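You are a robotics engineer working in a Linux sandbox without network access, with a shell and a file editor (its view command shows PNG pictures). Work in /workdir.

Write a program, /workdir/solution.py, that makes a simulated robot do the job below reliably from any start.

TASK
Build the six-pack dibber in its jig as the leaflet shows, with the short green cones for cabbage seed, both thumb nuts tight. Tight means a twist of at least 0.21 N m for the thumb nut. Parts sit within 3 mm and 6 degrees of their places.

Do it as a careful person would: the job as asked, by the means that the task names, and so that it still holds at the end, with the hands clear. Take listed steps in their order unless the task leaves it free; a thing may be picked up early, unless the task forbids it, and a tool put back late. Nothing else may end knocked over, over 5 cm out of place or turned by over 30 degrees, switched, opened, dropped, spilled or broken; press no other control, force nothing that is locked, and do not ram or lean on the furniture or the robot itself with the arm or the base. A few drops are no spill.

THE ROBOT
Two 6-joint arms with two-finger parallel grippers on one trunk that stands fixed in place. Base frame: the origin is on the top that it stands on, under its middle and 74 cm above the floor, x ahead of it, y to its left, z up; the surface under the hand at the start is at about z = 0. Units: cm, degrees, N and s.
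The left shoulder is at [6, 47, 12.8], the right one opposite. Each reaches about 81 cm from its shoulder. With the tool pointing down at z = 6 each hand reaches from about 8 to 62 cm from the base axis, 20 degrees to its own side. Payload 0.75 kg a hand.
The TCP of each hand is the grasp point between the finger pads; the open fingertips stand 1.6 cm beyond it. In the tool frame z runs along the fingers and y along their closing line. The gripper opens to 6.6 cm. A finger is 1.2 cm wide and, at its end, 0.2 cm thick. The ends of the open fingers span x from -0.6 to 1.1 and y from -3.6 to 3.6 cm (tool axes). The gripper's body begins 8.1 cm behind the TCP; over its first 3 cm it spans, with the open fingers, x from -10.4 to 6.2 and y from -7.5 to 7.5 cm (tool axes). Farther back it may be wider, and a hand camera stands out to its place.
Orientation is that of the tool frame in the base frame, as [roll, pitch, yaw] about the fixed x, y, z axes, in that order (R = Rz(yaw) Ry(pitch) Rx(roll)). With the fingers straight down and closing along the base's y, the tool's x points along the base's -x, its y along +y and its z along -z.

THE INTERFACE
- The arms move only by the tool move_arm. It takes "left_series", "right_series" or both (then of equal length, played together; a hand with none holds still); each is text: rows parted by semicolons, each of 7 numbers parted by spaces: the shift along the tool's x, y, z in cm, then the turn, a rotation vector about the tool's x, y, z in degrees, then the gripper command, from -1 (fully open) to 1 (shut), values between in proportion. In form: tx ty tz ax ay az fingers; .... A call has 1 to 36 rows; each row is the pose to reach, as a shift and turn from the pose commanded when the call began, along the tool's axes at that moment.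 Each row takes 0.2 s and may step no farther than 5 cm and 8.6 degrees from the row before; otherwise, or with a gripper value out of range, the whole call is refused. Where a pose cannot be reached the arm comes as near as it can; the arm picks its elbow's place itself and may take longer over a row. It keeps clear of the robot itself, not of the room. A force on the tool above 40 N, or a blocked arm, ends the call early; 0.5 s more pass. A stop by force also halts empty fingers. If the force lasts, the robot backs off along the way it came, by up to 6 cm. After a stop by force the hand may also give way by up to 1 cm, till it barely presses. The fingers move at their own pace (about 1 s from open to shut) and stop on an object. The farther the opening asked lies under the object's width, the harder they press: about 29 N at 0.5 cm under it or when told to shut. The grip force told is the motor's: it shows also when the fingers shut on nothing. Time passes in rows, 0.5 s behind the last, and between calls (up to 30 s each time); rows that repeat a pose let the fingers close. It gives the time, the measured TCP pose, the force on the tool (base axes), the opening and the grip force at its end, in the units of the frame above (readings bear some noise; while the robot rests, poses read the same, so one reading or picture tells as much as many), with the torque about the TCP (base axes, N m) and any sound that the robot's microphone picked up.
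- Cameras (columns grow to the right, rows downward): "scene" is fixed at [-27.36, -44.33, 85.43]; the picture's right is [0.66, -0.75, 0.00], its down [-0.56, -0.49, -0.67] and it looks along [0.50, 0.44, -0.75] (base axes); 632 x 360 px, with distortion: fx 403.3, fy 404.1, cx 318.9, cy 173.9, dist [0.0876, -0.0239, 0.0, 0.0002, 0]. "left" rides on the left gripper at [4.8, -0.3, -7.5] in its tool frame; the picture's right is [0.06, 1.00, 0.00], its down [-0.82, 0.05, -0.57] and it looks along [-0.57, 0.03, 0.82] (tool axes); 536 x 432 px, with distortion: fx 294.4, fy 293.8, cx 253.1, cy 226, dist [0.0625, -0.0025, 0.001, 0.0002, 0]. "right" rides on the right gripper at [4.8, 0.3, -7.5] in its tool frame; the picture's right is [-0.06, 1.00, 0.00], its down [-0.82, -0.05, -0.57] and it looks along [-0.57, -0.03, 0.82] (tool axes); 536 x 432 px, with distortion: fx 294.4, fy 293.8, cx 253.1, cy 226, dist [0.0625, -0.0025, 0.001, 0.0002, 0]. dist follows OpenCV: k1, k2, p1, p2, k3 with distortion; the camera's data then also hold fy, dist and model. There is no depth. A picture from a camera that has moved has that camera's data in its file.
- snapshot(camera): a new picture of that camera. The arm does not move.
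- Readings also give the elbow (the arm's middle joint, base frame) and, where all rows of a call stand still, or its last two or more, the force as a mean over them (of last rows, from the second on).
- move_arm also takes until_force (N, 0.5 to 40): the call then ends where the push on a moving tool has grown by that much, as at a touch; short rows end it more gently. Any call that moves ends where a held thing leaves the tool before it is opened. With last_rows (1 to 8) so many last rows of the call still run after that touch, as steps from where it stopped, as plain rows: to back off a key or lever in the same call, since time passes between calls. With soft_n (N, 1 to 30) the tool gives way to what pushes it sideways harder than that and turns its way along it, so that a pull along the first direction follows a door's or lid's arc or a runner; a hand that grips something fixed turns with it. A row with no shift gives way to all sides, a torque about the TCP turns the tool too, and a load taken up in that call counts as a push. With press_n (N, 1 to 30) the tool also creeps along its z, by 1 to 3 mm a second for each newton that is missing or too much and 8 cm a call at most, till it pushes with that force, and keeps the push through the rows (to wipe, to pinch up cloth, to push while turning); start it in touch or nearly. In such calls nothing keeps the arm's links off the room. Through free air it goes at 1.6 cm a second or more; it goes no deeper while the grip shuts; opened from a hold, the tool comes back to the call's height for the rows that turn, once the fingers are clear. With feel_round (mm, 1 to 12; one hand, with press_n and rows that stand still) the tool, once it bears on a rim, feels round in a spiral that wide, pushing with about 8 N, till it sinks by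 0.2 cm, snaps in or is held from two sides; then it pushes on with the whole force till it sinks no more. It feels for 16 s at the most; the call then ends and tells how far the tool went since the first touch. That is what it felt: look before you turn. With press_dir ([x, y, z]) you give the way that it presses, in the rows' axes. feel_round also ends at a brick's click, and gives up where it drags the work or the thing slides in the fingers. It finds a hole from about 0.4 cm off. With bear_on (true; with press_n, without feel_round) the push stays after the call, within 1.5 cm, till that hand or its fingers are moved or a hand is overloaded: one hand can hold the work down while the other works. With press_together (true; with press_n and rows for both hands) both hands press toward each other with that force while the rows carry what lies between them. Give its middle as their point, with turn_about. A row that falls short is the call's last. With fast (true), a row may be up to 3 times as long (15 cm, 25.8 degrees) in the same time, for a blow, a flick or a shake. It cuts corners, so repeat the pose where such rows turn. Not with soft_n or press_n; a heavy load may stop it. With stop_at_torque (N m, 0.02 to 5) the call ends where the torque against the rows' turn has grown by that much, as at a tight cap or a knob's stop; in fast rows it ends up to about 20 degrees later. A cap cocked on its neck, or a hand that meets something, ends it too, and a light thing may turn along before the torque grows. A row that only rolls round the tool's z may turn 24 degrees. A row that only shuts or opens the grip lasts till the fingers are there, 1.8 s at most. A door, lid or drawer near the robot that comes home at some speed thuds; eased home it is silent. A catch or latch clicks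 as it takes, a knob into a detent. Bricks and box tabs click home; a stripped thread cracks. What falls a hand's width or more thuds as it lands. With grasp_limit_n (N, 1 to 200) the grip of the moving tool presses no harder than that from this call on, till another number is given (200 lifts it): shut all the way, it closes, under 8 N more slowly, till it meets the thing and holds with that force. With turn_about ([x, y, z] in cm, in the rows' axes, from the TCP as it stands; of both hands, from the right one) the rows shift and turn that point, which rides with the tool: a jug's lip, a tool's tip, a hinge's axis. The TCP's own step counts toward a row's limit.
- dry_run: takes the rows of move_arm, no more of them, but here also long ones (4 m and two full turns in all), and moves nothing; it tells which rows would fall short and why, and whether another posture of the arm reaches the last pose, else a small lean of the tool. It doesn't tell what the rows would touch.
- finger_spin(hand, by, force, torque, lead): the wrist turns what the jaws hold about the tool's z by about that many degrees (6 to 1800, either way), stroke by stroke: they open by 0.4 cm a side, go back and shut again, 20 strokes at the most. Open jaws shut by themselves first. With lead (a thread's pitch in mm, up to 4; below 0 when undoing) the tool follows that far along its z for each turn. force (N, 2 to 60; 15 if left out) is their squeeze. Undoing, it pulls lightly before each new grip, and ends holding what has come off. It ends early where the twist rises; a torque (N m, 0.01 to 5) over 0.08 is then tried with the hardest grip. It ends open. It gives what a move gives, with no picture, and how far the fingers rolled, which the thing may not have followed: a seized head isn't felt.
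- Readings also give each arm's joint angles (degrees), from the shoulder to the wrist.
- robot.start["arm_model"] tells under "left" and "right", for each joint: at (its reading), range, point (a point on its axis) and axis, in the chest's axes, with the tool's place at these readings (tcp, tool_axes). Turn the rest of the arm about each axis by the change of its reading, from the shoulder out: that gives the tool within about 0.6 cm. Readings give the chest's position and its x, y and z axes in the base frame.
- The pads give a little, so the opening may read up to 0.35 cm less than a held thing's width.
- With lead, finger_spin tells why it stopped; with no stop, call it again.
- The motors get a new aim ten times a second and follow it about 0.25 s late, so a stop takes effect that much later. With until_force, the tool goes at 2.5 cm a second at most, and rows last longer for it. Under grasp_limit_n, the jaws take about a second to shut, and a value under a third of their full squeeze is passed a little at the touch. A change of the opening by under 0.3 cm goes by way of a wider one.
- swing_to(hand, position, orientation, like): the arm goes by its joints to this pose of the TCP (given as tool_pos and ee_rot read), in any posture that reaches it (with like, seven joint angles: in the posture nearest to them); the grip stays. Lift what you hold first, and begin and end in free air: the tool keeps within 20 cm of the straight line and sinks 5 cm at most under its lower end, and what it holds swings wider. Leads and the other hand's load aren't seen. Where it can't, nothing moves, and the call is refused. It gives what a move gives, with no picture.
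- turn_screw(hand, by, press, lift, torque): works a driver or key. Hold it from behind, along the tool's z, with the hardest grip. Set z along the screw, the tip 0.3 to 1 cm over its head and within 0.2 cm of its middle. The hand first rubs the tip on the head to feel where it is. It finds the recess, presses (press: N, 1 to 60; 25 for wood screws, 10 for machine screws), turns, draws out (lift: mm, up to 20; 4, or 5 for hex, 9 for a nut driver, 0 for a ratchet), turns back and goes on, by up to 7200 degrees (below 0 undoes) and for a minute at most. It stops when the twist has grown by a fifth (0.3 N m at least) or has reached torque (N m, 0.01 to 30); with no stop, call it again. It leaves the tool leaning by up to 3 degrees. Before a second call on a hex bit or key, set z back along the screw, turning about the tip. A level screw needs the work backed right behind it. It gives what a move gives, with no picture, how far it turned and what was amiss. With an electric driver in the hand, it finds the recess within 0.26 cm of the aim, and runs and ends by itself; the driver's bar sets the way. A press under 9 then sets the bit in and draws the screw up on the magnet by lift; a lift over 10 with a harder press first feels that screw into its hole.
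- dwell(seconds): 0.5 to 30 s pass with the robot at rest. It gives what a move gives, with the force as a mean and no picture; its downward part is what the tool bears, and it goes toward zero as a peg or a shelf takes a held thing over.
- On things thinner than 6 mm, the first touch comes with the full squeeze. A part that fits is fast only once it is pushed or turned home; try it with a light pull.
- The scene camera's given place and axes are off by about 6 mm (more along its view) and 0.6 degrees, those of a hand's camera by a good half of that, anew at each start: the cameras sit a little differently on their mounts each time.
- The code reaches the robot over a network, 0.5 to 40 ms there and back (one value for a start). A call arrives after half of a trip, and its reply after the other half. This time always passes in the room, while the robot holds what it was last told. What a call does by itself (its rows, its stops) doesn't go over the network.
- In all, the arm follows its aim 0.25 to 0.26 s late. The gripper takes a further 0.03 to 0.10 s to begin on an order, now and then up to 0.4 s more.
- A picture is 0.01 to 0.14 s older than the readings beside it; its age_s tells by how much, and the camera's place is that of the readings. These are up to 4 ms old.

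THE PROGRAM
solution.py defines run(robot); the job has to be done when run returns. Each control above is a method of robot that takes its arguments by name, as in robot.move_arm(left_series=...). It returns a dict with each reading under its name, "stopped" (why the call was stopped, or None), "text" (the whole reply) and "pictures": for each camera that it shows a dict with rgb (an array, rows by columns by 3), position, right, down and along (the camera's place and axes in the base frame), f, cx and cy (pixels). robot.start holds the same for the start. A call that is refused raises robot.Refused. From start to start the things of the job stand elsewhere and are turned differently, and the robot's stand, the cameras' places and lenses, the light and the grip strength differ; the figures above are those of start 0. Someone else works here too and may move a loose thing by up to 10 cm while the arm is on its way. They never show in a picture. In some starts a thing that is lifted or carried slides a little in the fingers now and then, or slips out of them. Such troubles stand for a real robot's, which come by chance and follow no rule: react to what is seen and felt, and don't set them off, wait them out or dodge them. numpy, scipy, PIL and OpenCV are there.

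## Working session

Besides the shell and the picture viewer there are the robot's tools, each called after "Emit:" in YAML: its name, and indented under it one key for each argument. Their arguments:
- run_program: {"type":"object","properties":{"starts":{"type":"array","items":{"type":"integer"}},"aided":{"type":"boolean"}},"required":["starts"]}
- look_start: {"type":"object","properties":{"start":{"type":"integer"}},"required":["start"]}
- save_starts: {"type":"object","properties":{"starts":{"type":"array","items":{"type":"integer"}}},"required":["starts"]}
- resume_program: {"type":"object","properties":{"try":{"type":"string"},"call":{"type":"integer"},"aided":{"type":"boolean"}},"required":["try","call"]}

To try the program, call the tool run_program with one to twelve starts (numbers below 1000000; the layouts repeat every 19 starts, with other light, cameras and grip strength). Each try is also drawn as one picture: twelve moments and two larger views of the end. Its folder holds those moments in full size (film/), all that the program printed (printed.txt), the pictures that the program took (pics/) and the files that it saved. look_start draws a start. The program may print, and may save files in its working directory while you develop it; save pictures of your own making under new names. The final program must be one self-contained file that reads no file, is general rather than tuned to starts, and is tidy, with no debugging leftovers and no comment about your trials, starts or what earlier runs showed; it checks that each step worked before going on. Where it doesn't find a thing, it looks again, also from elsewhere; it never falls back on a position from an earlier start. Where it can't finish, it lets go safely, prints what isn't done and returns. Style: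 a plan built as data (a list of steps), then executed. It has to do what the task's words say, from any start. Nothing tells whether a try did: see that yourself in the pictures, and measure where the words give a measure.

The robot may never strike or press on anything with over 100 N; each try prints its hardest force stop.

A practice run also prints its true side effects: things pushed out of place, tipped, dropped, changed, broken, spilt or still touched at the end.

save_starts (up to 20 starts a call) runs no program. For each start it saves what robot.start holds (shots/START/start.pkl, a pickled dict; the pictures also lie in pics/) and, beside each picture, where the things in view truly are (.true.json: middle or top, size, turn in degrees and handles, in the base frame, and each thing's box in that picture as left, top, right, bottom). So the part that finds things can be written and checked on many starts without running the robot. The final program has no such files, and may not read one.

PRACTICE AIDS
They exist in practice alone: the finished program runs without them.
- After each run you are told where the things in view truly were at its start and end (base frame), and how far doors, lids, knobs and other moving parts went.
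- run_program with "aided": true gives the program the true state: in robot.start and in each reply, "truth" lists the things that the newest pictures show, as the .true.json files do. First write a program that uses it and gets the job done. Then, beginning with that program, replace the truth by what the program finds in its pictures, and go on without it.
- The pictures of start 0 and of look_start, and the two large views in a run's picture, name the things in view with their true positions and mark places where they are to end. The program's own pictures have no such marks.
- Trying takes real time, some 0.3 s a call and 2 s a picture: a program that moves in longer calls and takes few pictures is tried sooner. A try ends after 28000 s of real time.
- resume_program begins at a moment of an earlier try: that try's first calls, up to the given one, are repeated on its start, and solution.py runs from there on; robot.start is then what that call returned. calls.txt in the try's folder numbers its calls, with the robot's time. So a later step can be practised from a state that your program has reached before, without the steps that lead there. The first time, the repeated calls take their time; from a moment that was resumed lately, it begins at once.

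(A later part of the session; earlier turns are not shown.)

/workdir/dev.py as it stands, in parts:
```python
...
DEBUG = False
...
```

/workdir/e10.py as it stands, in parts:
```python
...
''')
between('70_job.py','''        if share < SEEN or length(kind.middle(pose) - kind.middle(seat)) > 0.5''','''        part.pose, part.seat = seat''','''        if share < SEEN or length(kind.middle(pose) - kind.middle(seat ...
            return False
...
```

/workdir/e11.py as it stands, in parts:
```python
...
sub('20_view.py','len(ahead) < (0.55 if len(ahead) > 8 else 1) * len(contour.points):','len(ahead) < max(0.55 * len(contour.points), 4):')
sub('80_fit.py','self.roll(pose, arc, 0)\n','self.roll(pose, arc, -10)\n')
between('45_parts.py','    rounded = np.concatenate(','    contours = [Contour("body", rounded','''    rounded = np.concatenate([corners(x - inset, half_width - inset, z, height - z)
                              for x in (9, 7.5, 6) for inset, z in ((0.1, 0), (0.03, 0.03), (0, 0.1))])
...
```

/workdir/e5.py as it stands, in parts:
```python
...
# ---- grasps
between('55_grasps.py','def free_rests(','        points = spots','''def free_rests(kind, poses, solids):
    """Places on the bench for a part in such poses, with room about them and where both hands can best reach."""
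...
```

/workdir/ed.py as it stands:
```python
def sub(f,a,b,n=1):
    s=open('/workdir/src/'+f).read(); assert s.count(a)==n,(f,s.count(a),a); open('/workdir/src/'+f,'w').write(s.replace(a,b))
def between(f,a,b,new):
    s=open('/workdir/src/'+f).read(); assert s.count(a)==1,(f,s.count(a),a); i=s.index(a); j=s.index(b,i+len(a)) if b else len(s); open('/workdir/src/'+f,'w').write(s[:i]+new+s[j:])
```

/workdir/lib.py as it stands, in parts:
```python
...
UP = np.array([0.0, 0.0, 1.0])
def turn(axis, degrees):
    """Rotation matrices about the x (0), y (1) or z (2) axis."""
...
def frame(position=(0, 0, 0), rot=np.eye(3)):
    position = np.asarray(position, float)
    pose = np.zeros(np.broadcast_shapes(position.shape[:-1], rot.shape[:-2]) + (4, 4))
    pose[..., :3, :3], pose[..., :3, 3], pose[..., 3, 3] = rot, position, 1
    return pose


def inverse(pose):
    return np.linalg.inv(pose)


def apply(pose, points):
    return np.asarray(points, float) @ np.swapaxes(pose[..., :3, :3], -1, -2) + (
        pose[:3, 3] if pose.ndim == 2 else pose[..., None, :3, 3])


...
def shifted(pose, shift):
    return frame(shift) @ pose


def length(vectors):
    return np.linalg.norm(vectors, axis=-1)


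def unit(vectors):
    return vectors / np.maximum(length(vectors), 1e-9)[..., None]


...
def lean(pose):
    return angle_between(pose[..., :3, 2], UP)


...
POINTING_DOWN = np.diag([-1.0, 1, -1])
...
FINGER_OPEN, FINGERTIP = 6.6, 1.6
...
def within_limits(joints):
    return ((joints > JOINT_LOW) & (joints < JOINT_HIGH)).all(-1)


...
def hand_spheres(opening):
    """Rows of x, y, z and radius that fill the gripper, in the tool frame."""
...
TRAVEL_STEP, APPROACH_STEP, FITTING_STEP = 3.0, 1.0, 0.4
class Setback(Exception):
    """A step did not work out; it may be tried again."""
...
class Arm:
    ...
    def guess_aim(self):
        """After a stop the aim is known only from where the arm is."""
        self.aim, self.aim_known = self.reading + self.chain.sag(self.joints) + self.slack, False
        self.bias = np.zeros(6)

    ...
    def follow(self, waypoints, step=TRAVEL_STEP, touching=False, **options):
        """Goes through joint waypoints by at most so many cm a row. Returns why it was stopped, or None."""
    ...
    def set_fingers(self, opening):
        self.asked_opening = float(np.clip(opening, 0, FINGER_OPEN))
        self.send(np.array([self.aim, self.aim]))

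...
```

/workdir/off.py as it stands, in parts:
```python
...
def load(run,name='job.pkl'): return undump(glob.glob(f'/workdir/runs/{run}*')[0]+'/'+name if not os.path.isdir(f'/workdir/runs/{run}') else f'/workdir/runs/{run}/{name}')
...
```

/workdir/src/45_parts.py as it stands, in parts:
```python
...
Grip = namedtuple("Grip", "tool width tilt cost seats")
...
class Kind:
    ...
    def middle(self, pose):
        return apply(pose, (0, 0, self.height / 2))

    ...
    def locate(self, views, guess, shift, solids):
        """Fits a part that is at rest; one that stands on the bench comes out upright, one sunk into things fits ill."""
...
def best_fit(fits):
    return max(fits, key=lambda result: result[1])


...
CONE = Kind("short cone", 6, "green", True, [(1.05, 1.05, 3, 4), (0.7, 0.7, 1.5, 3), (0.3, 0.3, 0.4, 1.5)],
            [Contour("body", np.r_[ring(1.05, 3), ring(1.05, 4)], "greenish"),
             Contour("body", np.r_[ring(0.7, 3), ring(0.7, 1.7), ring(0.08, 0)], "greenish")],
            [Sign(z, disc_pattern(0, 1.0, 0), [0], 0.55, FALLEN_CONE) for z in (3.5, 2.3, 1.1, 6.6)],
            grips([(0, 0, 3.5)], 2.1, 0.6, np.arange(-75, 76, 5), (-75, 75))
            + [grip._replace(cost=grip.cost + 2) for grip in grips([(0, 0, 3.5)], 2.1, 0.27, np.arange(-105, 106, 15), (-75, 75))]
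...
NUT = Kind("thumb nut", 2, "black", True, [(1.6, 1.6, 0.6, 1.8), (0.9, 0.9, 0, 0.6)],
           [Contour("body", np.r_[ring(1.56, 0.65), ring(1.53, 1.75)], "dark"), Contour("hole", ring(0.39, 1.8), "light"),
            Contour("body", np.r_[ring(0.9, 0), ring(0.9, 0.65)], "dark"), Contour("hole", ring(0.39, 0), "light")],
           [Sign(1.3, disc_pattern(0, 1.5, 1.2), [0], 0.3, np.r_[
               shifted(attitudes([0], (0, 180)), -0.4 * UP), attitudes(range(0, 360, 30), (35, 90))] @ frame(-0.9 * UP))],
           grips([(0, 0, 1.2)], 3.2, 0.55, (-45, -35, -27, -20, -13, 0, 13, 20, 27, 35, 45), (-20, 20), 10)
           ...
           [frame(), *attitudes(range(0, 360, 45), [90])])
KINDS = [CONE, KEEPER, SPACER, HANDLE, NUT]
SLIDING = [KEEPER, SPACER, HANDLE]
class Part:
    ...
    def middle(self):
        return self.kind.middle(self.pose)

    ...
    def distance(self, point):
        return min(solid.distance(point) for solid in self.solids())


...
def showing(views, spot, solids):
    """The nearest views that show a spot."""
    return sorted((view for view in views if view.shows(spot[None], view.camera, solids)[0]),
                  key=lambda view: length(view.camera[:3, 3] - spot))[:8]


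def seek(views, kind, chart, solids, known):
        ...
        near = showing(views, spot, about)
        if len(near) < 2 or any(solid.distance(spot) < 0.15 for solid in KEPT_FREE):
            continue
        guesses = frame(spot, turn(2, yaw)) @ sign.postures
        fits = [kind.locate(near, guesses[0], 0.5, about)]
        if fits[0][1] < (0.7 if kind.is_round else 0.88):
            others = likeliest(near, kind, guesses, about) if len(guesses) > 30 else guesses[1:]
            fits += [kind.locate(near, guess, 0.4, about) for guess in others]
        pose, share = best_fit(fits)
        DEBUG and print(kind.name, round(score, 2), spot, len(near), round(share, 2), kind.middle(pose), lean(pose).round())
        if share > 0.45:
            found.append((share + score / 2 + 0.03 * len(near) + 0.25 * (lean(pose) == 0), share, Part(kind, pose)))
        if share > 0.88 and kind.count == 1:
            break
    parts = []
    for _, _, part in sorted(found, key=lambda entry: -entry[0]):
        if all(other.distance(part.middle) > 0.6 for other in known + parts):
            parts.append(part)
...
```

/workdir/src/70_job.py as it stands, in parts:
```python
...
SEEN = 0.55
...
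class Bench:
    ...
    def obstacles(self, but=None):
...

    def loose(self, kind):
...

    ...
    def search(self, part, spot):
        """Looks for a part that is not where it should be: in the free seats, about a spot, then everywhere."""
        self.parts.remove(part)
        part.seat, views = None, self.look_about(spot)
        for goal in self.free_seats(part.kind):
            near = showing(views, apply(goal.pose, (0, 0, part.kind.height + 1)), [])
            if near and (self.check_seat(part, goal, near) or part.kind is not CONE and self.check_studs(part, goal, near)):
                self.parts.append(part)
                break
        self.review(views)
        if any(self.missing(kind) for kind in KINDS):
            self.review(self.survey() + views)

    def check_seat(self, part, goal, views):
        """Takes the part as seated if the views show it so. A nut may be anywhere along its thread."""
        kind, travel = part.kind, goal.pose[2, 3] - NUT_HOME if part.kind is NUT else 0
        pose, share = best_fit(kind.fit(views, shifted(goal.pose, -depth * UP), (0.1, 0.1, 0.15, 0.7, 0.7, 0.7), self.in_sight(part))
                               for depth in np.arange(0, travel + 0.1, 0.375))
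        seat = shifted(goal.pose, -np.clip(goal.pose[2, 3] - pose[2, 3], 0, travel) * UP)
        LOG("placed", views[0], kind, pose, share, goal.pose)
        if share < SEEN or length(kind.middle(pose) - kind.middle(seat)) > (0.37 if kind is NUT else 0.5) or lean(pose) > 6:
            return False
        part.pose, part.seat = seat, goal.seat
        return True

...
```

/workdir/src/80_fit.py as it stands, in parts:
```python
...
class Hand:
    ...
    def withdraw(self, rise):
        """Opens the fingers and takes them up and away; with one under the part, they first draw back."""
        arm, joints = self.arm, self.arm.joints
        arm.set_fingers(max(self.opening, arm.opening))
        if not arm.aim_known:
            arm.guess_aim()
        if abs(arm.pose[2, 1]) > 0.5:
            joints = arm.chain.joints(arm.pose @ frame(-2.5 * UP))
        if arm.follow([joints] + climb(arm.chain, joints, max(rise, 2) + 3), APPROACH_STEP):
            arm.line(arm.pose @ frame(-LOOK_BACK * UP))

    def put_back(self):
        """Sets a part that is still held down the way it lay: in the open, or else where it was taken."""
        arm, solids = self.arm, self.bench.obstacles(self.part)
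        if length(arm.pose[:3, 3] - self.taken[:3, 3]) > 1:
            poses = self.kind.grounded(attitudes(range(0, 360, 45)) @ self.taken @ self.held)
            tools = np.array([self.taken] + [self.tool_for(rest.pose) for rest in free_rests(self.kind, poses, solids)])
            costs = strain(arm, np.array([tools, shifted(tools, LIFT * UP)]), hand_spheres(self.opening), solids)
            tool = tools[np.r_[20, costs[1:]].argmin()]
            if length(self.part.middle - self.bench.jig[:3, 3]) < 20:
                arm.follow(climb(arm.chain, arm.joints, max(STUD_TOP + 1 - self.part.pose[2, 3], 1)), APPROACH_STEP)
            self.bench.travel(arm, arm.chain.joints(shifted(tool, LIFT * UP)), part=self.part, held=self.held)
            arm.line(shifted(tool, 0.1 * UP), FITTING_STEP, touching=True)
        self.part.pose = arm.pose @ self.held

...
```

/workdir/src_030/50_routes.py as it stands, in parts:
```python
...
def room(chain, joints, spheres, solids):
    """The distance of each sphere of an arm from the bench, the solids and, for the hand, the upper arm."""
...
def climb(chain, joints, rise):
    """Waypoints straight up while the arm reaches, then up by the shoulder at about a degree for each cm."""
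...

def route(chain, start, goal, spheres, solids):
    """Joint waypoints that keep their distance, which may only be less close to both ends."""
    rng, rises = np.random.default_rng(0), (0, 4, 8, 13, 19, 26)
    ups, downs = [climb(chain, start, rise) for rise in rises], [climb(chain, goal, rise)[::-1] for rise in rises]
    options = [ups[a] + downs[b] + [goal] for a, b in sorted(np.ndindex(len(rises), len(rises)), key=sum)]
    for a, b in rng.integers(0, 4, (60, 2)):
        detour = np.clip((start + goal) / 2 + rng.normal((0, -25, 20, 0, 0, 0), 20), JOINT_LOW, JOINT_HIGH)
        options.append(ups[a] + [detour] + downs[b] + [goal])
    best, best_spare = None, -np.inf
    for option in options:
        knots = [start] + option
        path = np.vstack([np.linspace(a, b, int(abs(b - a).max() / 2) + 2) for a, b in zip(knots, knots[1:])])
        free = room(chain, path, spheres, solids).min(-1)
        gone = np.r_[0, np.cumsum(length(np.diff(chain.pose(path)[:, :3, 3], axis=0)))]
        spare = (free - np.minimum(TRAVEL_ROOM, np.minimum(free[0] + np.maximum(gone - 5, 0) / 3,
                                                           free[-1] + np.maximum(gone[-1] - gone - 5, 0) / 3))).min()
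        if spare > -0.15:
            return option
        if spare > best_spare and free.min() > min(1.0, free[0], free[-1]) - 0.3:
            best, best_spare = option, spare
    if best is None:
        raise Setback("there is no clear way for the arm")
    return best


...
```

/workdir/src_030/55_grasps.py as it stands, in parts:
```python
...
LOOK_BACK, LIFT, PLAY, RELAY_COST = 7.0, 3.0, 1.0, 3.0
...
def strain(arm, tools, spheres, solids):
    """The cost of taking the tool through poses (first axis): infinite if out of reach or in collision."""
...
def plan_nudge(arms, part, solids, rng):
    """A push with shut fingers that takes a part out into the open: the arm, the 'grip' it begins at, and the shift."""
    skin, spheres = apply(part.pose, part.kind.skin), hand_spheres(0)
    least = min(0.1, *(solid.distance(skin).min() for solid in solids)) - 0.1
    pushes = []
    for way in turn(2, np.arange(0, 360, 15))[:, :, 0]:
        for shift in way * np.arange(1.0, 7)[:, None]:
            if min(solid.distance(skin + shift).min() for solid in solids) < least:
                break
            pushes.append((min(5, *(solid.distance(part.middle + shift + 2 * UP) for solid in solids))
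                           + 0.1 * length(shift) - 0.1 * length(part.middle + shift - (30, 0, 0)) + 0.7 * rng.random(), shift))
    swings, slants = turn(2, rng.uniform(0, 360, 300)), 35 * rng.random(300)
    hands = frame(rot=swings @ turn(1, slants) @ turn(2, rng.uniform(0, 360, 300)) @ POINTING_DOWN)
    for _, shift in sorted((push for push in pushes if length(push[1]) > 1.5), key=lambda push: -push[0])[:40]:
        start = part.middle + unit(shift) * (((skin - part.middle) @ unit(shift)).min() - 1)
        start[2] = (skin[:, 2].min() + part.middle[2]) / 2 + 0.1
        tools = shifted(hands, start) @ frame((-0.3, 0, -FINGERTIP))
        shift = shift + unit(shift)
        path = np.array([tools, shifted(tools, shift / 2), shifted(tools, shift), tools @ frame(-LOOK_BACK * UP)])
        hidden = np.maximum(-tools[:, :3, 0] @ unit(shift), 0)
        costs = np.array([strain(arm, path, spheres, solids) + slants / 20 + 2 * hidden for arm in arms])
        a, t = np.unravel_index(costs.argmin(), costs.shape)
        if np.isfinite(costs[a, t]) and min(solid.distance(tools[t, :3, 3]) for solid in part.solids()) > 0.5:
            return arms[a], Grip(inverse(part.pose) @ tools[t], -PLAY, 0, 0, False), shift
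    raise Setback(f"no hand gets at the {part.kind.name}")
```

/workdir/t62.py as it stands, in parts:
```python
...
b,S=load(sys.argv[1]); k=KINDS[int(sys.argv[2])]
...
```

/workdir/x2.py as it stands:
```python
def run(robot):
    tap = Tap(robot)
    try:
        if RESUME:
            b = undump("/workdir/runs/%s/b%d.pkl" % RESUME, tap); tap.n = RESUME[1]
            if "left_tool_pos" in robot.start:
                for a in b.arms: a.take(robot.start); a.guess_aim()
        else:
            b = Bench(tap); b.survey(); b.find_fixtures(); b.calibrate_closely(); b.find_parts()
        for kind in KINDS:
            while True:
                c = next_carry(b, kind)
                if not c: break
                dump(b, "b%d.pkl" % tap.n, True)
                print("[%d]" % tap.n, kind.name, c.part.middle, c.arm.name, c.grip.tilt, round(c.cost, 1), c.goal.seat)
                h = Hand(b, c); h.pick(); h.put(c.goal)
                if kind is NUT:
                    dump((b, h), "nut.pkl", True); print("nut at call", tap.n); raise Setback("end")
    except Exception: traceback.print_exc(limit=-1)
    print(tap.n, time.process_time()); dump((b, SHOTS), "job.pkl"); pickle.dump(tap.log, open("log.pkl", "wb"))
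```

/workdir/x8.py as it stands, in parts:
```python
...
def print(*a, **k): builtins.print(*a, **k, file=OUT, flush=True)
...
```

```bash
cd /workdir && cat > e12.py <<'E'
from ed import *
between('55_grasps.py','''    swings, slants = turn(2''','''    raise Setback(f"no hand gets at''','''    slants, asides = 45 * rng.random(500), rng.uniform(-0.6, 0.6, (500, 1))
    hands = frame(rot=turn(2, rng.uniform(0, 360, 500)) @ turn(1, slants) @ turn(2, rng.uniform(0, 360, 500)) @ POINTING_DOWN)
    for _, shift in sorted((push for push in pushes if length(push[1]) > 1.5), key=lambda push: -push[0]):
        way = unit(shift)
        start = part.middle + way * (((skin - part.middle) @ way).min() - 0.8)
        start[2] = (skin[:, 2].min() + part.middle[2]) / 2 + 0.1
        if min(solid.distance(start) for solid in solids) < 0:
            continue
        tools = shifted(hands, start + asides * np.cross(UP, way)) @ frame((-0.3, 0, -FINGERTIP))
        path = np.array([shifted(tools, share * (shift + way)) for share in (0, 0.5, 1)] + [tools @ frame(-LOOK_BACK * UP)])
        hidden = np.maximum(-tools[:, :3, 0] @ way, 0)
        costs = np.array([strain(arm, path, spheres, solids) + slants / 20 + 2 * hidden + 3 * abs(asides[:, 0]) for arm in arms])
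        a, t = np.unravel_index(costs.argmin(), costs.shape)
        if np.isfinite(costs[a, t]) and part.distance(tools[t, :3, 3]) > 0.4:
            return arms[a], Grip(inverse(part.pose) @ tools[t], -PLAY, 0, 0, False), shift + way
''')
sub('45_parts.py','for z in (3.5, 2.3, 1.1, 6.6)]','for z in (3.5, 2.3, 1.1, 6.6, 9.2)]')
sub('45_parts.py','''        pose, share = best_fit(fits)
        DEBUG''','''        if kind is NUT:
            fits.append(kind.locate(near, best_fit(fits)[0] @ NUT_OVERTURNED, 0.4, about))
        pose, share = best_fit(fits)
        DEBUG''')
sub('45_parts.py','KINDS = [CONE,','NUT_OVERTURNED = frame((0, 0, 2.4), turn(1, 180))\nKINDS = [CONE,')
sub('70_job.py','''            near = showing(views, apply(goal.pose, (0, 0, part.kind.height + 1)), [])
            if near and (''','''            top = apply(goal.pose, (0, 0, part.kind.height))
            if any(other.distance(top) < 1 for other in self.loose(part.kind)):
                continue
            near = showing(views, top + UP, [])
            if near and (''')
between('70_job.py','''        if share < SEEN or length(kind.middle(pose) - kind.middle(seat))''','''        part.pose, part.seat = seat''','''        miss = length(kind.middle(pose) - kind.middle(seat))
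        if share < SEEN + 0.2 * (kind is CONE) or miss > (0.37 if kind is NUT else 0.5) or lean(pose) > 6:
            return False
''')
between('80_fit.py','''        """Opens the fingers and takes them up''','''    def put_back''','''        """Opens the fingers and takes them up, or back if that has more room; with one under the part, they first draw back."""
        arm, joints = self.arm, self.arm.joints
        arm.set_fingers(max(self.opening, arm.opening))
        if not arm.aim_known:
            arm.guess_aim()
        if abs(arm.pose[2, 1]) > 0.5:
            joints = arm.chain.joints(arm.pose @ frame(-2.5 * UP))
        ways = [[joints] + climb(arm.chain, joints, max(rise, 2) + 3),
                list(arm.chain.joints(arm.pose @ frame(-np.linspace(1, LOOK_BACK, 4)[:, None] * UP)))]
        up, back = (room(arm.chain, densely(way), hand_spheres(arm.opening), self.bench.obstacles(self.part)).min() for way in ways)
        for way in ways[::-1] if up < min(back - 0.2, 0) and within_limits(ways[1][-1]) else ways:
            if not arm.follow(way, APPROACH_STEP):
                return

''')
sub('50_routes.py','''        knots = [start] + option
        path = np.vstack([np.linspace(a, b, int(abs(b - a).max() / 2) + 2) for a, b in zip(knots, knots[1:])])
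''','''        path = densely([start] + option)
''')
sub('50_routes.py','def route(chain','''def densely(knots):
    """Joint angles every two degrees along waypoints."""
    return np.vstack([np.linspace(a, b, int(abs(b - a).max() / 2) + 2) for a, b in zip(knots, knots[1:])])


def route(chain''')
E
python e12.py; cat > t82.py <<'E'
from off import *
import time
for a in sys.argv[1:]:
    r,c=a.split(':'); b,_=load(r,'b%s.pkl'%c); p=b.loose(CONE)[0]
    for k in range(3):
        t=time.time()
        try: arm,g,sh=plan_nudge(b.arms,p,b.obstacles(p),b.rng); T=p.pose@g.tool; print(a,arm.name,T[:3,3],int(lean(T@frame(rot=POINTING_DOWN))),sh,round(time.time()-t,1))
        except Setback as e: print(a,e,round(time.time()-t,1))
E
python t82.py 032_start86:306 032_start92:253 032_start98:316 029_start60:238; cat t62.py | head -20
```

```text
032_start86:306 no hand gets at the short cone 5.0
032_start86:306 no hand gets at the short cone 4.9
032_start86:306 no hand gets at the short cone 4.4
032_start92:253 left [44.64 32.84  1.67] 36 [ 1.81 -6.76  0.  ] 0.3
032_start92:253 left [44.82 33.55  1.56] 38 [ 1.81 -6.76  0.  ] 0.3
032_start92:253 left [44.61 27.99  1.65] 31 [1.81 6.76 0.  ] 0.5
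032_start98:316 no hand gets at the short cone 10.2
032_start98:316 no hand gets at the short cone 10.0
032_start98:316 no hand gets at the short cone 9.0
029_start60:238 no hand gets at the short cone 2.0
029_start60:238 left [ 4.39 32.86  1.48] 42 [2.9  0.78 0.  ] 1.5
029_start60:238 no hand gets at the short cone 2.2
from off import *
import time
b,S=load(sys.argv[1]); k=KINDS[int(sys.argv[2])]
import off
if os.environ.get('D'): off.DEBUG=True
for s in S:
    if s[0]!='review' or not int(sys.argv[3])<=s[3]<=int(sys.argv[4]): continue
    t=time.time(); known=[Part(KINDS[i],p) for i,p,seat in s[2] if KINDS[i] is not k or seat is not None]
    solids=b.hiding()+[x for i,p,seat in s[2] if seat is not None for x in Part(KINDS[i],p).solids()]
    f=seek(s[1],k,Chart((-24,-58),(72,58)),solids,known)
    print(sys.argv[1],s[3],len(s[1]),[(p.middle.round(1).tolist(),int(lean(p.pose)),int(heading(p.pose[:3,2] if k.is_round else p.pose[:3,0]))) for p in f],'%.0fs'%(time.time()-t))
```

```bash
cd /workdir; cat build.sh; wc -l src/*.py; cat r.py; ls; grep -n "LOG\|SHOTS\|TRIES\|TAP\|DEBUG" src/*.py | wc -l
```

```text
#!/bin/bash
# build.sh [dev file]: concatenates src/*.py (+ dev file) into solution.py; lib.py is the same without the dev file
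cd /workdir; cat src/*.py > lib.py; cat lib.py $@ > solution.py
  205 src/10_geom.py
  208 src/20_view.py
  141 src/30_arm.py
  118 src/40_things.py
  224 src/45_parts.py
   85 src/50_routes.py
  131 src/55_grasps.py
  180 src/70_job.py
  343 src/80_fit.py
  165 src/90_plan.py
 1800 total
RESUME=None; LAST=7; SKIP=(4,5,6); GO_ON=(3,)
an.py
base.py
build.sh
cal.pkl
cal1.py
cal2.py
cal3.py
cal4.py
cal5.py
cal6.py
col.py
dev.py
e1.py
e10.py
e11.py
e12.py
e2.py
e3.py
e4.py
e5.py
e6.py
e7.py
e8.py
e9.py
ed.py
ex1.py
ex2.py
ex3.py
ex4.py
ex5.py
fing.py
fr.py
fr2.py
fr3.py
g1.py
g2.py
guardB.pkl
kin.py
lib.py
o.sh
off.py
out.txt
pics
r.py
runs
sh.py
shots
solution.py
src
src_022
src_023
src_024b
src_027
src_028
src_029
src_030
start0
su.sh
t1.py
t10.py
t11.py
t12.py
t2.py
t20.py
t21.py
t22.py
t23.py
t24.py
t25.py
t26.py
t3.py
t30.py
t31.py
t32.py
t33.py
t34.py
t35.py
t36.py
t37.py
t38.py
t39.py
t4.py
t40.py
t41.py
t42.py
t43.py
t44.py
t45.py
t46.py
t47.py
t48.py
t49.py
t5.py
t50.py
t51.py
t52.py
t53.py
t54.py
t55.py
t56.py
t6.py
t60.py
t61.py
t62.py
t63.py
t64.py
t65.py
t66.py
t67.py
t68.py
t69.py
t7.py
t70.py
t71.py
t72.py
t73.py
t74.py
t75.py
t76.py
t77.py
t78.py
t79.py
t8.py
t80.py
t81.py
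t82.py
t9.py
tools_m.py
v
v.png
v1.png
v2.png
x1.py
x10.py
x11.py
x12.py
x2.py
x3.py
x4.py
x5.py
x6.py
x7.py
x8.py
x9.py
22
```

```bash
cd /workdir; cat src/10_geom.py src/20_view.py
```

```text
"""Builds the six-pack dibber in its jig: six short cones, keeper plate, two spacers, handle, two thumb nuts.

The hands survey the bench and calibrate themselves on the dibber plate. Then the steps of PLAN are carried out:
each part is measured in the hand camera, gripped, measured again in the grip, fitted and checked.
Units: cm, degrees, N. Poses are 4 x 4 matrices in the base frame; a part's origin is the middle of its underside.
"""
from collections import namedtuple
from contextlib import suppress

import cv2
import numpy as np
from scipy.ndimage import gaussian_filter1d
from scipy.optimize import linear_sum_assignment
from scipy.spatial.transform import Rotation

# ---------------------------------------------------------------- geometry

UP = np.array([0.0, 0.0, 1.0])


def turn(axis, degrees):
    """Rotation matrices about the x (0), y (1) or z (2) axis."""
    angle = np.radians(degrees)
    j, k = (axis + 1) % 3, (axis + 2) % 3
    rot = np.zeros(np.shape(angle) + (3, 3))
    rot[..., axis, axis] = 1
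    rot[..., j, j] = rot[..., k, k] = np.cos(angle)
    rot[..., k, j], rot[..., j, k] = np.sin(angle), -np.sin(angle)
    return rot


def frame(position=(0, 0, 0), rot=np.eye(3)):
    position = np.asarray(position, float)
    pose = np.zeros(np.broadcast_shapes(position.shape[:-1], rot.shape[:-2]) + (4, 4))
    pose[..., :3, :3], pose[..., :3, 3], pose[..., 3, 3] = rot, position, 1
    return pose


def inverse(pose):
    return np.linalg.inv(pose)


def apply(pose, points):
    return np.asarray(points, float) @ np.swapaxes(pose[..., :3, :3], -1, -2) + (
        pose[:3, 3] if pose.ndim == 2 else pose[..., None, :3, 3])


def from_row(row):
    """The pose of a shift and a rotation vector."""
    return frame(row[..., :3], Rotation.from_rotvec(row[..., 3:6], degrees=True).as_matrix())


def to_row(pose):
    return np.concatenate([pose[..., :3, 3], Rotation.from_matrix(pose[..., :3, :3]).as_rotvec(degrees=True)], -1)


def shifted(pose, shift):
    return frame(shift) @ pose


def length(vectors):
    return np.linalg.norm(vectors, axis=-1)


def unit(vectors):
    return vectors / np.maximum(length(vectors), 1e-9)[..., None]


def angle_between(a, b):
    return np.degrees(np.arccos(np.clip(np.sum(unit(a) * unit(b), -1), -1, 1)))


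def lean(pose):
    return angle_between(pose[..., :3, 2], UP)


def heading(vector):
    return np.degrees(np.arctan2(vector[..., 1], vector[..., 0]))


def ring(radius, z, centre=(0, 0), count=32):
    angle = np.linspace(0, 2 * np.pi, count, endpoint=False)
    return np.c_[centre[0] + radius * np.cos(angle), centre[1] + radius * np.sin(angle), np.full(count, z)]


def corners(half_x, half_y, *heights):
    return np.array([[x, y, z] for x in (-half_x, half_x) for y in (-half_y, half_y) for z in heights], float)


class Solid:
    """A box standing on the origin of its pose, with its upright edges rounded (so also a cylinder)."""

    def __init__(self, pose, half_x, half_y, height, rounding=0.0, alike=False):
        self.into = inverse(pose @ frame((0, 0, height / 2)))
        self.half = np.array([half_x, half_y, height / 2])
        self.rounding, self.alike = rounding, alike

    def distance(self, points):
        d = np.abs(apply(self.into, points)) - self.half
        x, y = d[..., 0] + self.rounding, d[..., 1] + self.rounding
        flat = np.hypot(np.maximum(x, 0), np.maximum(y, 0)) + np.minimum(np.maximum(x, y), 0) - self.rounding
        return np.hypot(np.maximum(flat, 0), np.maximum(d[..., 2], 0)) + np.minimum(np.maximum(flat, d[..., 2]), 0)

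    def hides(self, eye, points):
        """Whether the solid stands between the eye and each point; one that looks alike also hides it from behind."""
        start, rays = apply(self.into, eye), self.into[:3, :3] @ (points - eye).T + 1e-9
        a, b = (-self.half - start)[:, None] / rays, (self.half - start)[:, None] / rays
        enter, leave = np.maximum(np.minimum(a, b).max(0), 0), np.minimum(np.maximum(a, b).min(0), 9 if self.alike else 1)
        hidden = enter < leave
        if self.rounding and hidden.any():
            hidden[hidden] = self.distance(eye + (enter + leave)[hidden, None] / 2 * (points[hidden] - eye)) < 0
        return hidden


def cylinder(pose, radius, height):
    return Solid(pose, radius, radius, height, radius)


# ---------------------------------------------------------------- the arms

UPPER_ARM, FOREARM, HAND, ELBOW_STRAIGHT = 30.594, 30.0, 19.98, 11.31
TOOL_AXES = np.array([[0.0, 0, 1], [0, 1, 0], [-1, 0, 0]])
POINTING_DOWN = np.diag([-1.0, 1, -1])
JOINT_LOW = np.array([-168, -95, 29, -120, 15, -168])
JOINT_HIGH = np.array([168, 64, 168, 120, 121, 168])
FINGER_OPEN, FINGERTIP = 6.6, 1.6


class Chain:
    """The kinematics of the right arm (side 1) or the left one (side -1), its shoulder shifted and tilted by an error."""

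    def __init__(self, side, error=np.zeros(6)):
        self.side, self.base = side, frame((6.0, -47.0 * side, 12.8)) @ from_row(error)
        self.shoulder = self.base[:3, 3]

    def links(self, joints):
        """The elbow, the wrist and the tool's pose."""
        q = np.moveaxis(np.asarray(joints, float), -1, 0)
        swing = self.base[:3, :3] @ turn(2, self.side * q[0])
        elbow = self.shoulder + UPPER_ARM * (swing @ turn(1, q[1] + ELBOW_STRAIGHT - 90))[..., 0]
        forearm = swing @ turn(1, q[1] + q[2] - 90) @ turn(0, self.side * q[3])
        wrist = elbow + FOREARM * forearm[..., 0]
        rot = forearm @ turn(1, q[4]) @ turn(0, self.side * q[5]) @ TOOL_AXES
        return elbow, wrist, frame(wrist + HAND * rot[..., 2], rot)

    def pose(self, joints):
        return self.links(joints)[-1]

    def joints(self, pose):
        """Elbow up and wrist bent down; out of reach the elbow comes out straight."""
        pose = inverse(self.base) @ pose
        wrist = pose[..., :3, 3] - HAND * pose[..., :3, 2]
        reach, swing = length(wrist), heading(wrist)
        bend = np.arccos(np.clip((reach ** 2 - UPPER_ARM ** 2 - FOREARM ** 2) / (2 * UPPER_ARM * FOREARM), -1, 1))
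        rise = np.arcsin(wrist[..., 2] / reach) + np.arctan2(FOREARM * np.sin(bend), UPPER_ARM + FOREARM * np.cos(bend))
        lift, elbow = 90 - ELBOW_STRAIGHT - np.degrees(rise), np.degrees(bend) + ELBOW_STRAIGHT
        m = np.swapaxes(turn(2, swing) @ turn(1, lift + elbow - 90), -1, -2) @ pose[..., :3, :3] @ TOOL_AXES.T
        roll, spin = np.arctan2(m[..., 1, 0], -m[..., 2, 0]), np.arctan2(m[..., 0, 1], m[..., 0, 2])
        return np.stack([self.side * swing, lift, elbow, self.side * np.degrees(roll),
                         np.degrees(np.arccos(np.clip(m[..., 0, 0], -1, 1))), self.side * np.degrees(spin)], -1)

    def sag(self, joints):
        """By how much each joint's aim has to lead for the weight that it bears."""
        elbow, wrist, tool = self.links(joints)
        tcp, outward = tool[..., :3, 3], unit((wrist - self.shoulder) * (1, 1, 0))
        out = [np.sum((point - self.shoulder) * outward, -1) / 100 for point in (elbow, wrist, tcp)]
        lead = np.zeros(np.shape(joints))
        lead[..., 1] = -2.02 * out[0] - 0.25 * out[1] - 1.21 * out[2]
        lead[..., 2] = 0.95 * (out[1] - out[0]) - 2.38 * (out[2] - out[0])
        lead[..., 3] = 0.025 * self.side * np.sum(np.cross(tcp - wrist, UP) * unit(wrist - elbow), -1)
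        return lead

    def spheres(self, joints, in_hand):
        """The centres and radii of the spheres in the tool frame, of the forearm and of the upper arm."""
        elbow, wrist, tool = self.links(joints)
        steps = np.linspace(0, 1, 6)[:, None]
        forearm = wrist[..., None, :] + steps * (elbow - wrist)[..., None, :]
        upper_arm = elbow[..., None, :] + steps[1:3] * (self.shoulder - elbow)[..., None, :]
        return np.concatenate([apply(tool, in_hand[:, :3]), forearm, upper_arm], -2), np.r_[in_hand[:, 3], [4.5] * 8]


def within_limits(joints):
    return ((joints > JOINT_LOW) & (joints < JOINT_HIGH)).all(-1)


def finger_section(z):
    """The span in x, the gap to the gripping plane and the thickness of a finger at a z of the tool."""
    levels = (-8.1, -5.2, -2.3, 0.0, FINGERTIP)
    return [np.interp(z, levels, values) for values in ((-2.5, -2.5, -1.55, -0.8, -0.25), (2.7, 2.7, 1.9, 1.3, 0.85),
                                                        (0.4, 0.4, 0.0, 0.0, 0.0), (2.5, 2.7, 2.1, 1.0, 0.2))]


def hand_spheres(opening):
    """Rows of x, y, z and radius that fill the gripper, in the tool frame."""
    spheres = []
    for z in (1.45, 1.1, 0.65, 0.1, -0.6, -1.5, -2.6, -3.9, -5.2, -6.8):
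        back, front, gap, thickness = finger_section(z)
        radius = thickness / 2
        spheres += [(x, sign * (opening / 2 + gap + radius), z, radius)
                    for sign in (-1, 1) for x in np.linspace(back + 0.8 * radius, front - 0.8 * radius, 3)]
    spheres += [(x, y, -9.5, 1.6) for x in (-0.2, 1.0) for y in np.linspace(-6.3, 6.3, 8)]
    spheres += [(5.0, 0, -8.3, 1.15), (3.4, 0, -9.2, 1.2), (-3.8, 0, -12, 2.2)]
    spheres += [(x, y, z, 1.7) for x in (-10.2, -7.4) for y in (-1.4, 1.4) for z in (-11, -12.8)]
    spheres += [(0, 0, z, 3.7) for z in (-12, -15, -18, -21)]
    return np.array(spheres)


# ---------------------------------------------------------------- seeing

Contour = namedtuple("Contour", "role points shade")
Contour.__doc__ = "The outline of a convex 'body', or of a 'face' or 'hole' at one end; the thing has more of the shade."
Trace = namedtuple("Trace", "view points lines owners sought")
Trace.__doc__ = "Points of a thing, the lines in a view on which they were seen, their contours, and the number sought of each."


def camera_pose(picture):
    u, _, v = np.linalg.svd(np.c_[picture["right"], picture["down"], picture["along"]])
    return frame(picture["position"], u @ v)


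def ramp(values, zero, one):
    return np.clip((values - zero) / (one - zero), 0, 1)


SHADES = {
    "light": lambda green, blue, level: 2.5 * level,
    "dark": lambda green, blue, level: 2 * ramp(green + blue, 0.03, 0.2) - level,
    "white": lambda green, blue, level: 3 * (level + blue),
    "paper": lambda green, blue, level: ramp(level, 0.05, 0.2) * ramp(blue, -0.15, -0.08),
    "green": lambda green, blue, level: ramp(green, 0.2, 0.42) * ramp(blue, 0.05, -0.12),
    "greenish": lambda green, blue, level: SHADES["green"](green, blue, level) - 0.5 * ramp(level, -0.1, 0.25),
    "blue": lambda green, blue, level: ramp(blue, 0.15, 0.33) * ramp(green, 0.1, 0.25),
    "brown": lambda green, blue, level: ramp(green, -0.06, -0.14) * ramp(level, 0.05, -0.1) * ramp(green, -0.5, -0.4),
    "wood": lambda green, blue, level: ramp(blue, -0.08, -0.2) * ramp(green, 0.05, -0.05),
    "black": lambda green, blue, level: ramp(level, -0.35, -0.65) * ramp(green + blue, 0.06, 0.18) * ramp(green, 0.4, 0.28),
    "grey": lambda green, blue, level: ramp(green + blue, 0.06, 0.16) * ramp(level, -0.25, 0.05) * ramp(green, 0.3, 0.2),
}


class View:
    """An undistorted picture of a hand camera. Its pose follows the arm's calibration."""

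    def __init__(self, arm, picture):
        self.arm = arm
        self.reading = arm.nominal.joints(camera_pose(picture) @ inverse(arm.nominal_mount))
        self.lens = np.array([[picture["f"], 0, picture["cx"]], [0, picture["fy"], picture["cy"]], [0, 0, 1]])
        self.size = np.array(picture["rgb"].shape[1::-1])
        source = cv2.initUndistortRectifyMap(self.lens, np.array(picture["dist"], float), None, self.lens,
                                             tuple(self.size), cv2.CV_32FC1)
        self.rgb = cv2.remap(picture["rgb"], *source, cv2.INTER_CUBIC)
        self.clear = ((np.dstack(source) > 2) & (np.dstack(source) < self.size - 3)).all(-1).astype(np.uint8)
        rim = 0.4 if arm.mount is arm.nominal_mount else 0.15
        for sign in (-1, 1):
            finger = [(x, sign * (arm.opening / 2 + y), z) for z in (-5.2, -2.3, 0, FINGERTIP + rim)
                      for back, front, gap, thickness in [finger_section(z)]
                      for x in (back - rim, front + rim) for y in (gap - rim, gap + thickness + rim)]
            cv2.fillConvexPoly(self.clear, cv2.convexHull(self.pixels(finger, arm.mount).astype(np.int32)), 0)

    @property
    def camera(self):
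        return self.arm.chain.pose(self.reading + self.arm.offsets) @ self.arm.mount

    def pixels(self, points, camera):
        seen = apply(inverse(camera), points) @ self.lens.T
        return np.where(seen[..., 2:] > 0.5, seen[..., :2] / np.maximum(seen[..., 2:], 0.5), -1e4)

    def shows(self, points, camera, solids=()):
        """Whether the points are in the picture, behind neither a finger nor one of the solids."""
        column, row = np.clip(self.pixels(points, camera).round().astype(int), 0, self.size - 1).T
        shown = self.clear[row, column] > 0
        if solids and shown.any():
            inside = points[shown]
            shown[shown] = ~np.any([solid.hides(camera[:3, 3], inside) for solid in solids], 0)
        return shown

    def colours(self, pixels):
        """The colours at a two-dimensional array of pixels."""
        return cv2.remap(self.rgb, pixels.astype(np.float32), None, cv2.INTER_CUBIC).astype(np.float32)

    def shade(self, name, colours):
        """How much the colours have of a shade, judged against the bench's colour."""
        red, green, blue = np.moveaxis(np.log((np.maximum(colours, 0) + 4) / (self.arm.bench_colour + 4)), -1, 0)
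        return SHADES[name](green - red, blue - green, (red + green + blue) / 3)

    def trace(self, contours, pose, reach, solids=(), camera=None):
        """Seeks the edges of a thing within so many pixels of where they would be at the pose."""
        camera = self.camera if camera is None else camera
        steps = np.arange(-reach - 2, reach + 2.01, 0.5)
        points, lines, owners, sought = [np.zeros((0, 3))], [np.zeros((0, 3))], [], np.zeros(len(contours))
        for index, contour, local, normals in self.outlines(contours, inverse(pose) @ camera):
            shown = self.shows(apply(pose, local), camera, solids)
            if not shown.any():
                continue
            local, normals = local[shown], normals[shown] * (-1 if contour.role == "hole" else 1)
            pixels = self.pixels(apply(pose, local), camera)
            colours = gaussian_filter1d(self.colours(pixels[:, None] + steps[:, None] * normals[:, None]), 1, axis=1)
            shade = self.shade(contour.shade, colours)
            slope = length(colours[:, 5:-3] - colours[:, 3:-5]) / self.arm.bench_colour.mean()
            score = slope * np.clip(2 * (shade[:, :-8] - shade[:, 8:]), 0, 1) / (1 + (steps[4:-4] / reach) ** 2)
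            best = score[:, 1:-1].argmax(1) + 1
            before, peak, after = (slope[np.arange(len(best)), best + k] for k in (-1, 0, 1))
            fine = np.clip(0.5 * (before - after) / np.minimum(before - 2 * peak + after, -1e-6), -1.5, 1.5)
            found = score[np.arange(len(best)), best] > 0.02
            offsets = np.sum(pixels * normals, -1) + steps[best + 4] + 0.5 * fine
            points.append(local[found])
            lines.append(np.c_[normals, -offsets][found] @ self.lens)
            owners += [index] * found.sum()
            sought[index] = len(local)
        return Trace(self, np.concatenate(points), np.concatenate(lines), np.array(owners, int), sought)

    def outlines(self, contours, camera):
        """Each contour that faces the camera, points along it, and the outward directions there in the picture."""
        outlines = []
        for index, contour in enumerate(contours):
            ahead = contour.points[apply(inverse(camera), contour.points)[:, 2] > 1.2]
            centre = contour.points.mean(0)
            turned_away = contour.role != "body" and unit(camera[:3, 3] - centre)[2] * np.sign(centre[2]) < 0.25
            if turned_away or len(ahead) < max(0.55 * len(contour.points), 4):
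                continue
            pixels = self.pixels(ahead, camera)
            hull = cv2.convexHull(pixels.astype(np.float32), returnPoints=False)[:, 0]
            points, sides = ahead[hull], pixels[np.roll(hull, -1)] - pixels[hull]
            ends = np.r_[0, np.cumsum(length(sides))]
            count = int(np.clip(ends[-1] / 3, 12, 250))
            side, part = np.divmod(np.interp((np.arange(count) + 0.5) * ends[-1] / count, ends, np.arange(len(ends))), 1)
            side = side.astype(int)
            along = points[side] + part[:, None] * (np.roll(points, -1, 0) - points)[side]
            outlines.append((index, contour, along, self.pixels(along, camera), unit(sides[side, ::-1] * (1, -1))))
        for index, contour, along, pixels, normals in outlines:
            free = np.ones(len(along), bool)
            for _, other, _, rim, outward in outlines:
                if other is not contour and other.role == contour.role == "body":
                    free &= (pixels @ outward.T - np.sum(rim * outward, -1)).max(1) > 0.5
            yield index, contour, along[free], normals[free]


def misses(trace, pose, camera):
    """By how many pixels the traced points lie beside their lines."""
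    seen = apply(inverse(camera) @ pose, trace.points)
    return np.sum(seen * trace.lines, -1) / seen[:, 2]


def solve(errors, start, traces, noise):
    """Robust Gauss-Newton; the unknowns are in units of their doubt, and one view counts as 25 edge points."""
    share = np.concatenate([np.full(len(t.points), min(1, 25 / max(len(t.points), 1))) for t in traces])
    x = np.array(start, float)
    for spread in (8 * noise, 4 * noise, 2 * noise, 1.5 * noise, 1.5 * noise):
        error = errors(x)
        slopes = np.array([errors(x + step) - error for step in 1e-4 * np.eye(len(x))]) / 1e-4
        weighted = slopes * share / (noise ** 2 * (1 + (error / spread) ** 2))
        x -= np.linalg.solve(weighted @ slopes.T + np.eye(len(x)), weighted @ error + x)
    return x


def fit(views, contours, guess, doubt, solids=(), reaches=(7, 4, 2, 2)):
    """Moves a thing onto its edges. Returns its pose, the share of its outline that fits, and the traces."""
    cameras, x, pose = [view.camera for view in views], np.zeros(6), guess

    def errors(y):
        moved = guess @ from_row(y * doubt)
        return np.concatenate([misses(trace, moved, camera) for trace, camera in zip(traces, cameras)])

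    for reach in reaches:
        traces = [view.trace(contours, pose, reach, solids, camera) for view, camera in zip(views, cameras)]
        x = solve(errors, x, traces, 0.2 * reach)
        pose = guess @ from_row(x * doubt)
    fitting = counted = 0
    for trace, camera in zip(traces, cameras):
        close = abs(misses(trace, pose, camera)) < np.maximum(1, 20 / length(apply(pose, trace.points) - camera[:3, 3]))
        weights = 40 / np.maximum(trace.sought, 40)
        fitting, counted = fitting + weights[trace.owners[close]].sum(), counted + weights @ trace.sought
    return pose, fitting / max(counted, 20), traces


class Chart:
    """A level grid over the bench on which views are merged and searched."""

    def __init__(self, low, high, cell=0.25):
        self.cell = cell
        self.grid = np.stack(np.meshgrid(*(np.arange(a, b, cell) for a, b in zip(low, high)), indexing="ij"), -1)

    def merge(self, views, shade, z, solids=()):
        """The mean of a shade over the views at a height, and how well each cell is seen."""
        points = np.dstack([self.grid, np.full(self.grid.shape[:2], z)])
        total, weights = np.zeros(points.shape[:2]), np.zeros(points.shape[:2])
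        for view in views:
            camera = view.camera
            shown = view.shows(points.reshape(-1, 3), camera, solids).reshape(weights.shape)
            distance = length(points[shown] - camera[:3, 3])
            weight = ((camera[2, 3] - z) / distance) ** 3 * np.minimum(35 / distance, 1.3) ** 2
            total[shown] += weight * view.shade(shade, view.colours(view.pixels(points, camera))[shown])
            weights[shown] += weight
        return total / np.maximum(weights, 0.05), weights

    def match(self, image, pattern, radius, yaws):
        """Per cell the best answer to a pattern (a weight for each x and y of a thing), and its yaw."""
        steps = self.cell * np.arange(-round(radius / self.cell), round(radius / self.cell) + 1)
        offsets = np.stack(np.meshgrid(steps, steps, indexing="ij"), -1)
        answers = []
        for yaw in yaws:
            kernel = pattern(*np.moveaxis(offsets @ turn(2, yaw)[:2, :2], -1, 0)).astype(float)
            kernel /= np.where(kernel > 0, kernel[kernel > 0].sum(), max(-kernel[kernel < 0].sum(), 1))
            answers.append(cv2.filter2D(image, cv2.CV_32F, kernel, borderType=cv2.BORDER_CONSTANT))
        return np.max(answers, 0), np.asarray(yaws)[np.argmax(answers, 0)]

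    def peaks(self, score, yaw, least, apart, most):
        """The best cells as (score, x, y, yaw)."""
        score, found = score.copy(), []
        while len(found) < most and score.max() > least:
            cell = np.unravel_index(score.argmax(), score.shape)
            found.append((score[cell], *self.grid[cell], yaw[cell]))
            score[length(self.grid - self.grid[cell]) < apart] = -1
        return found
```

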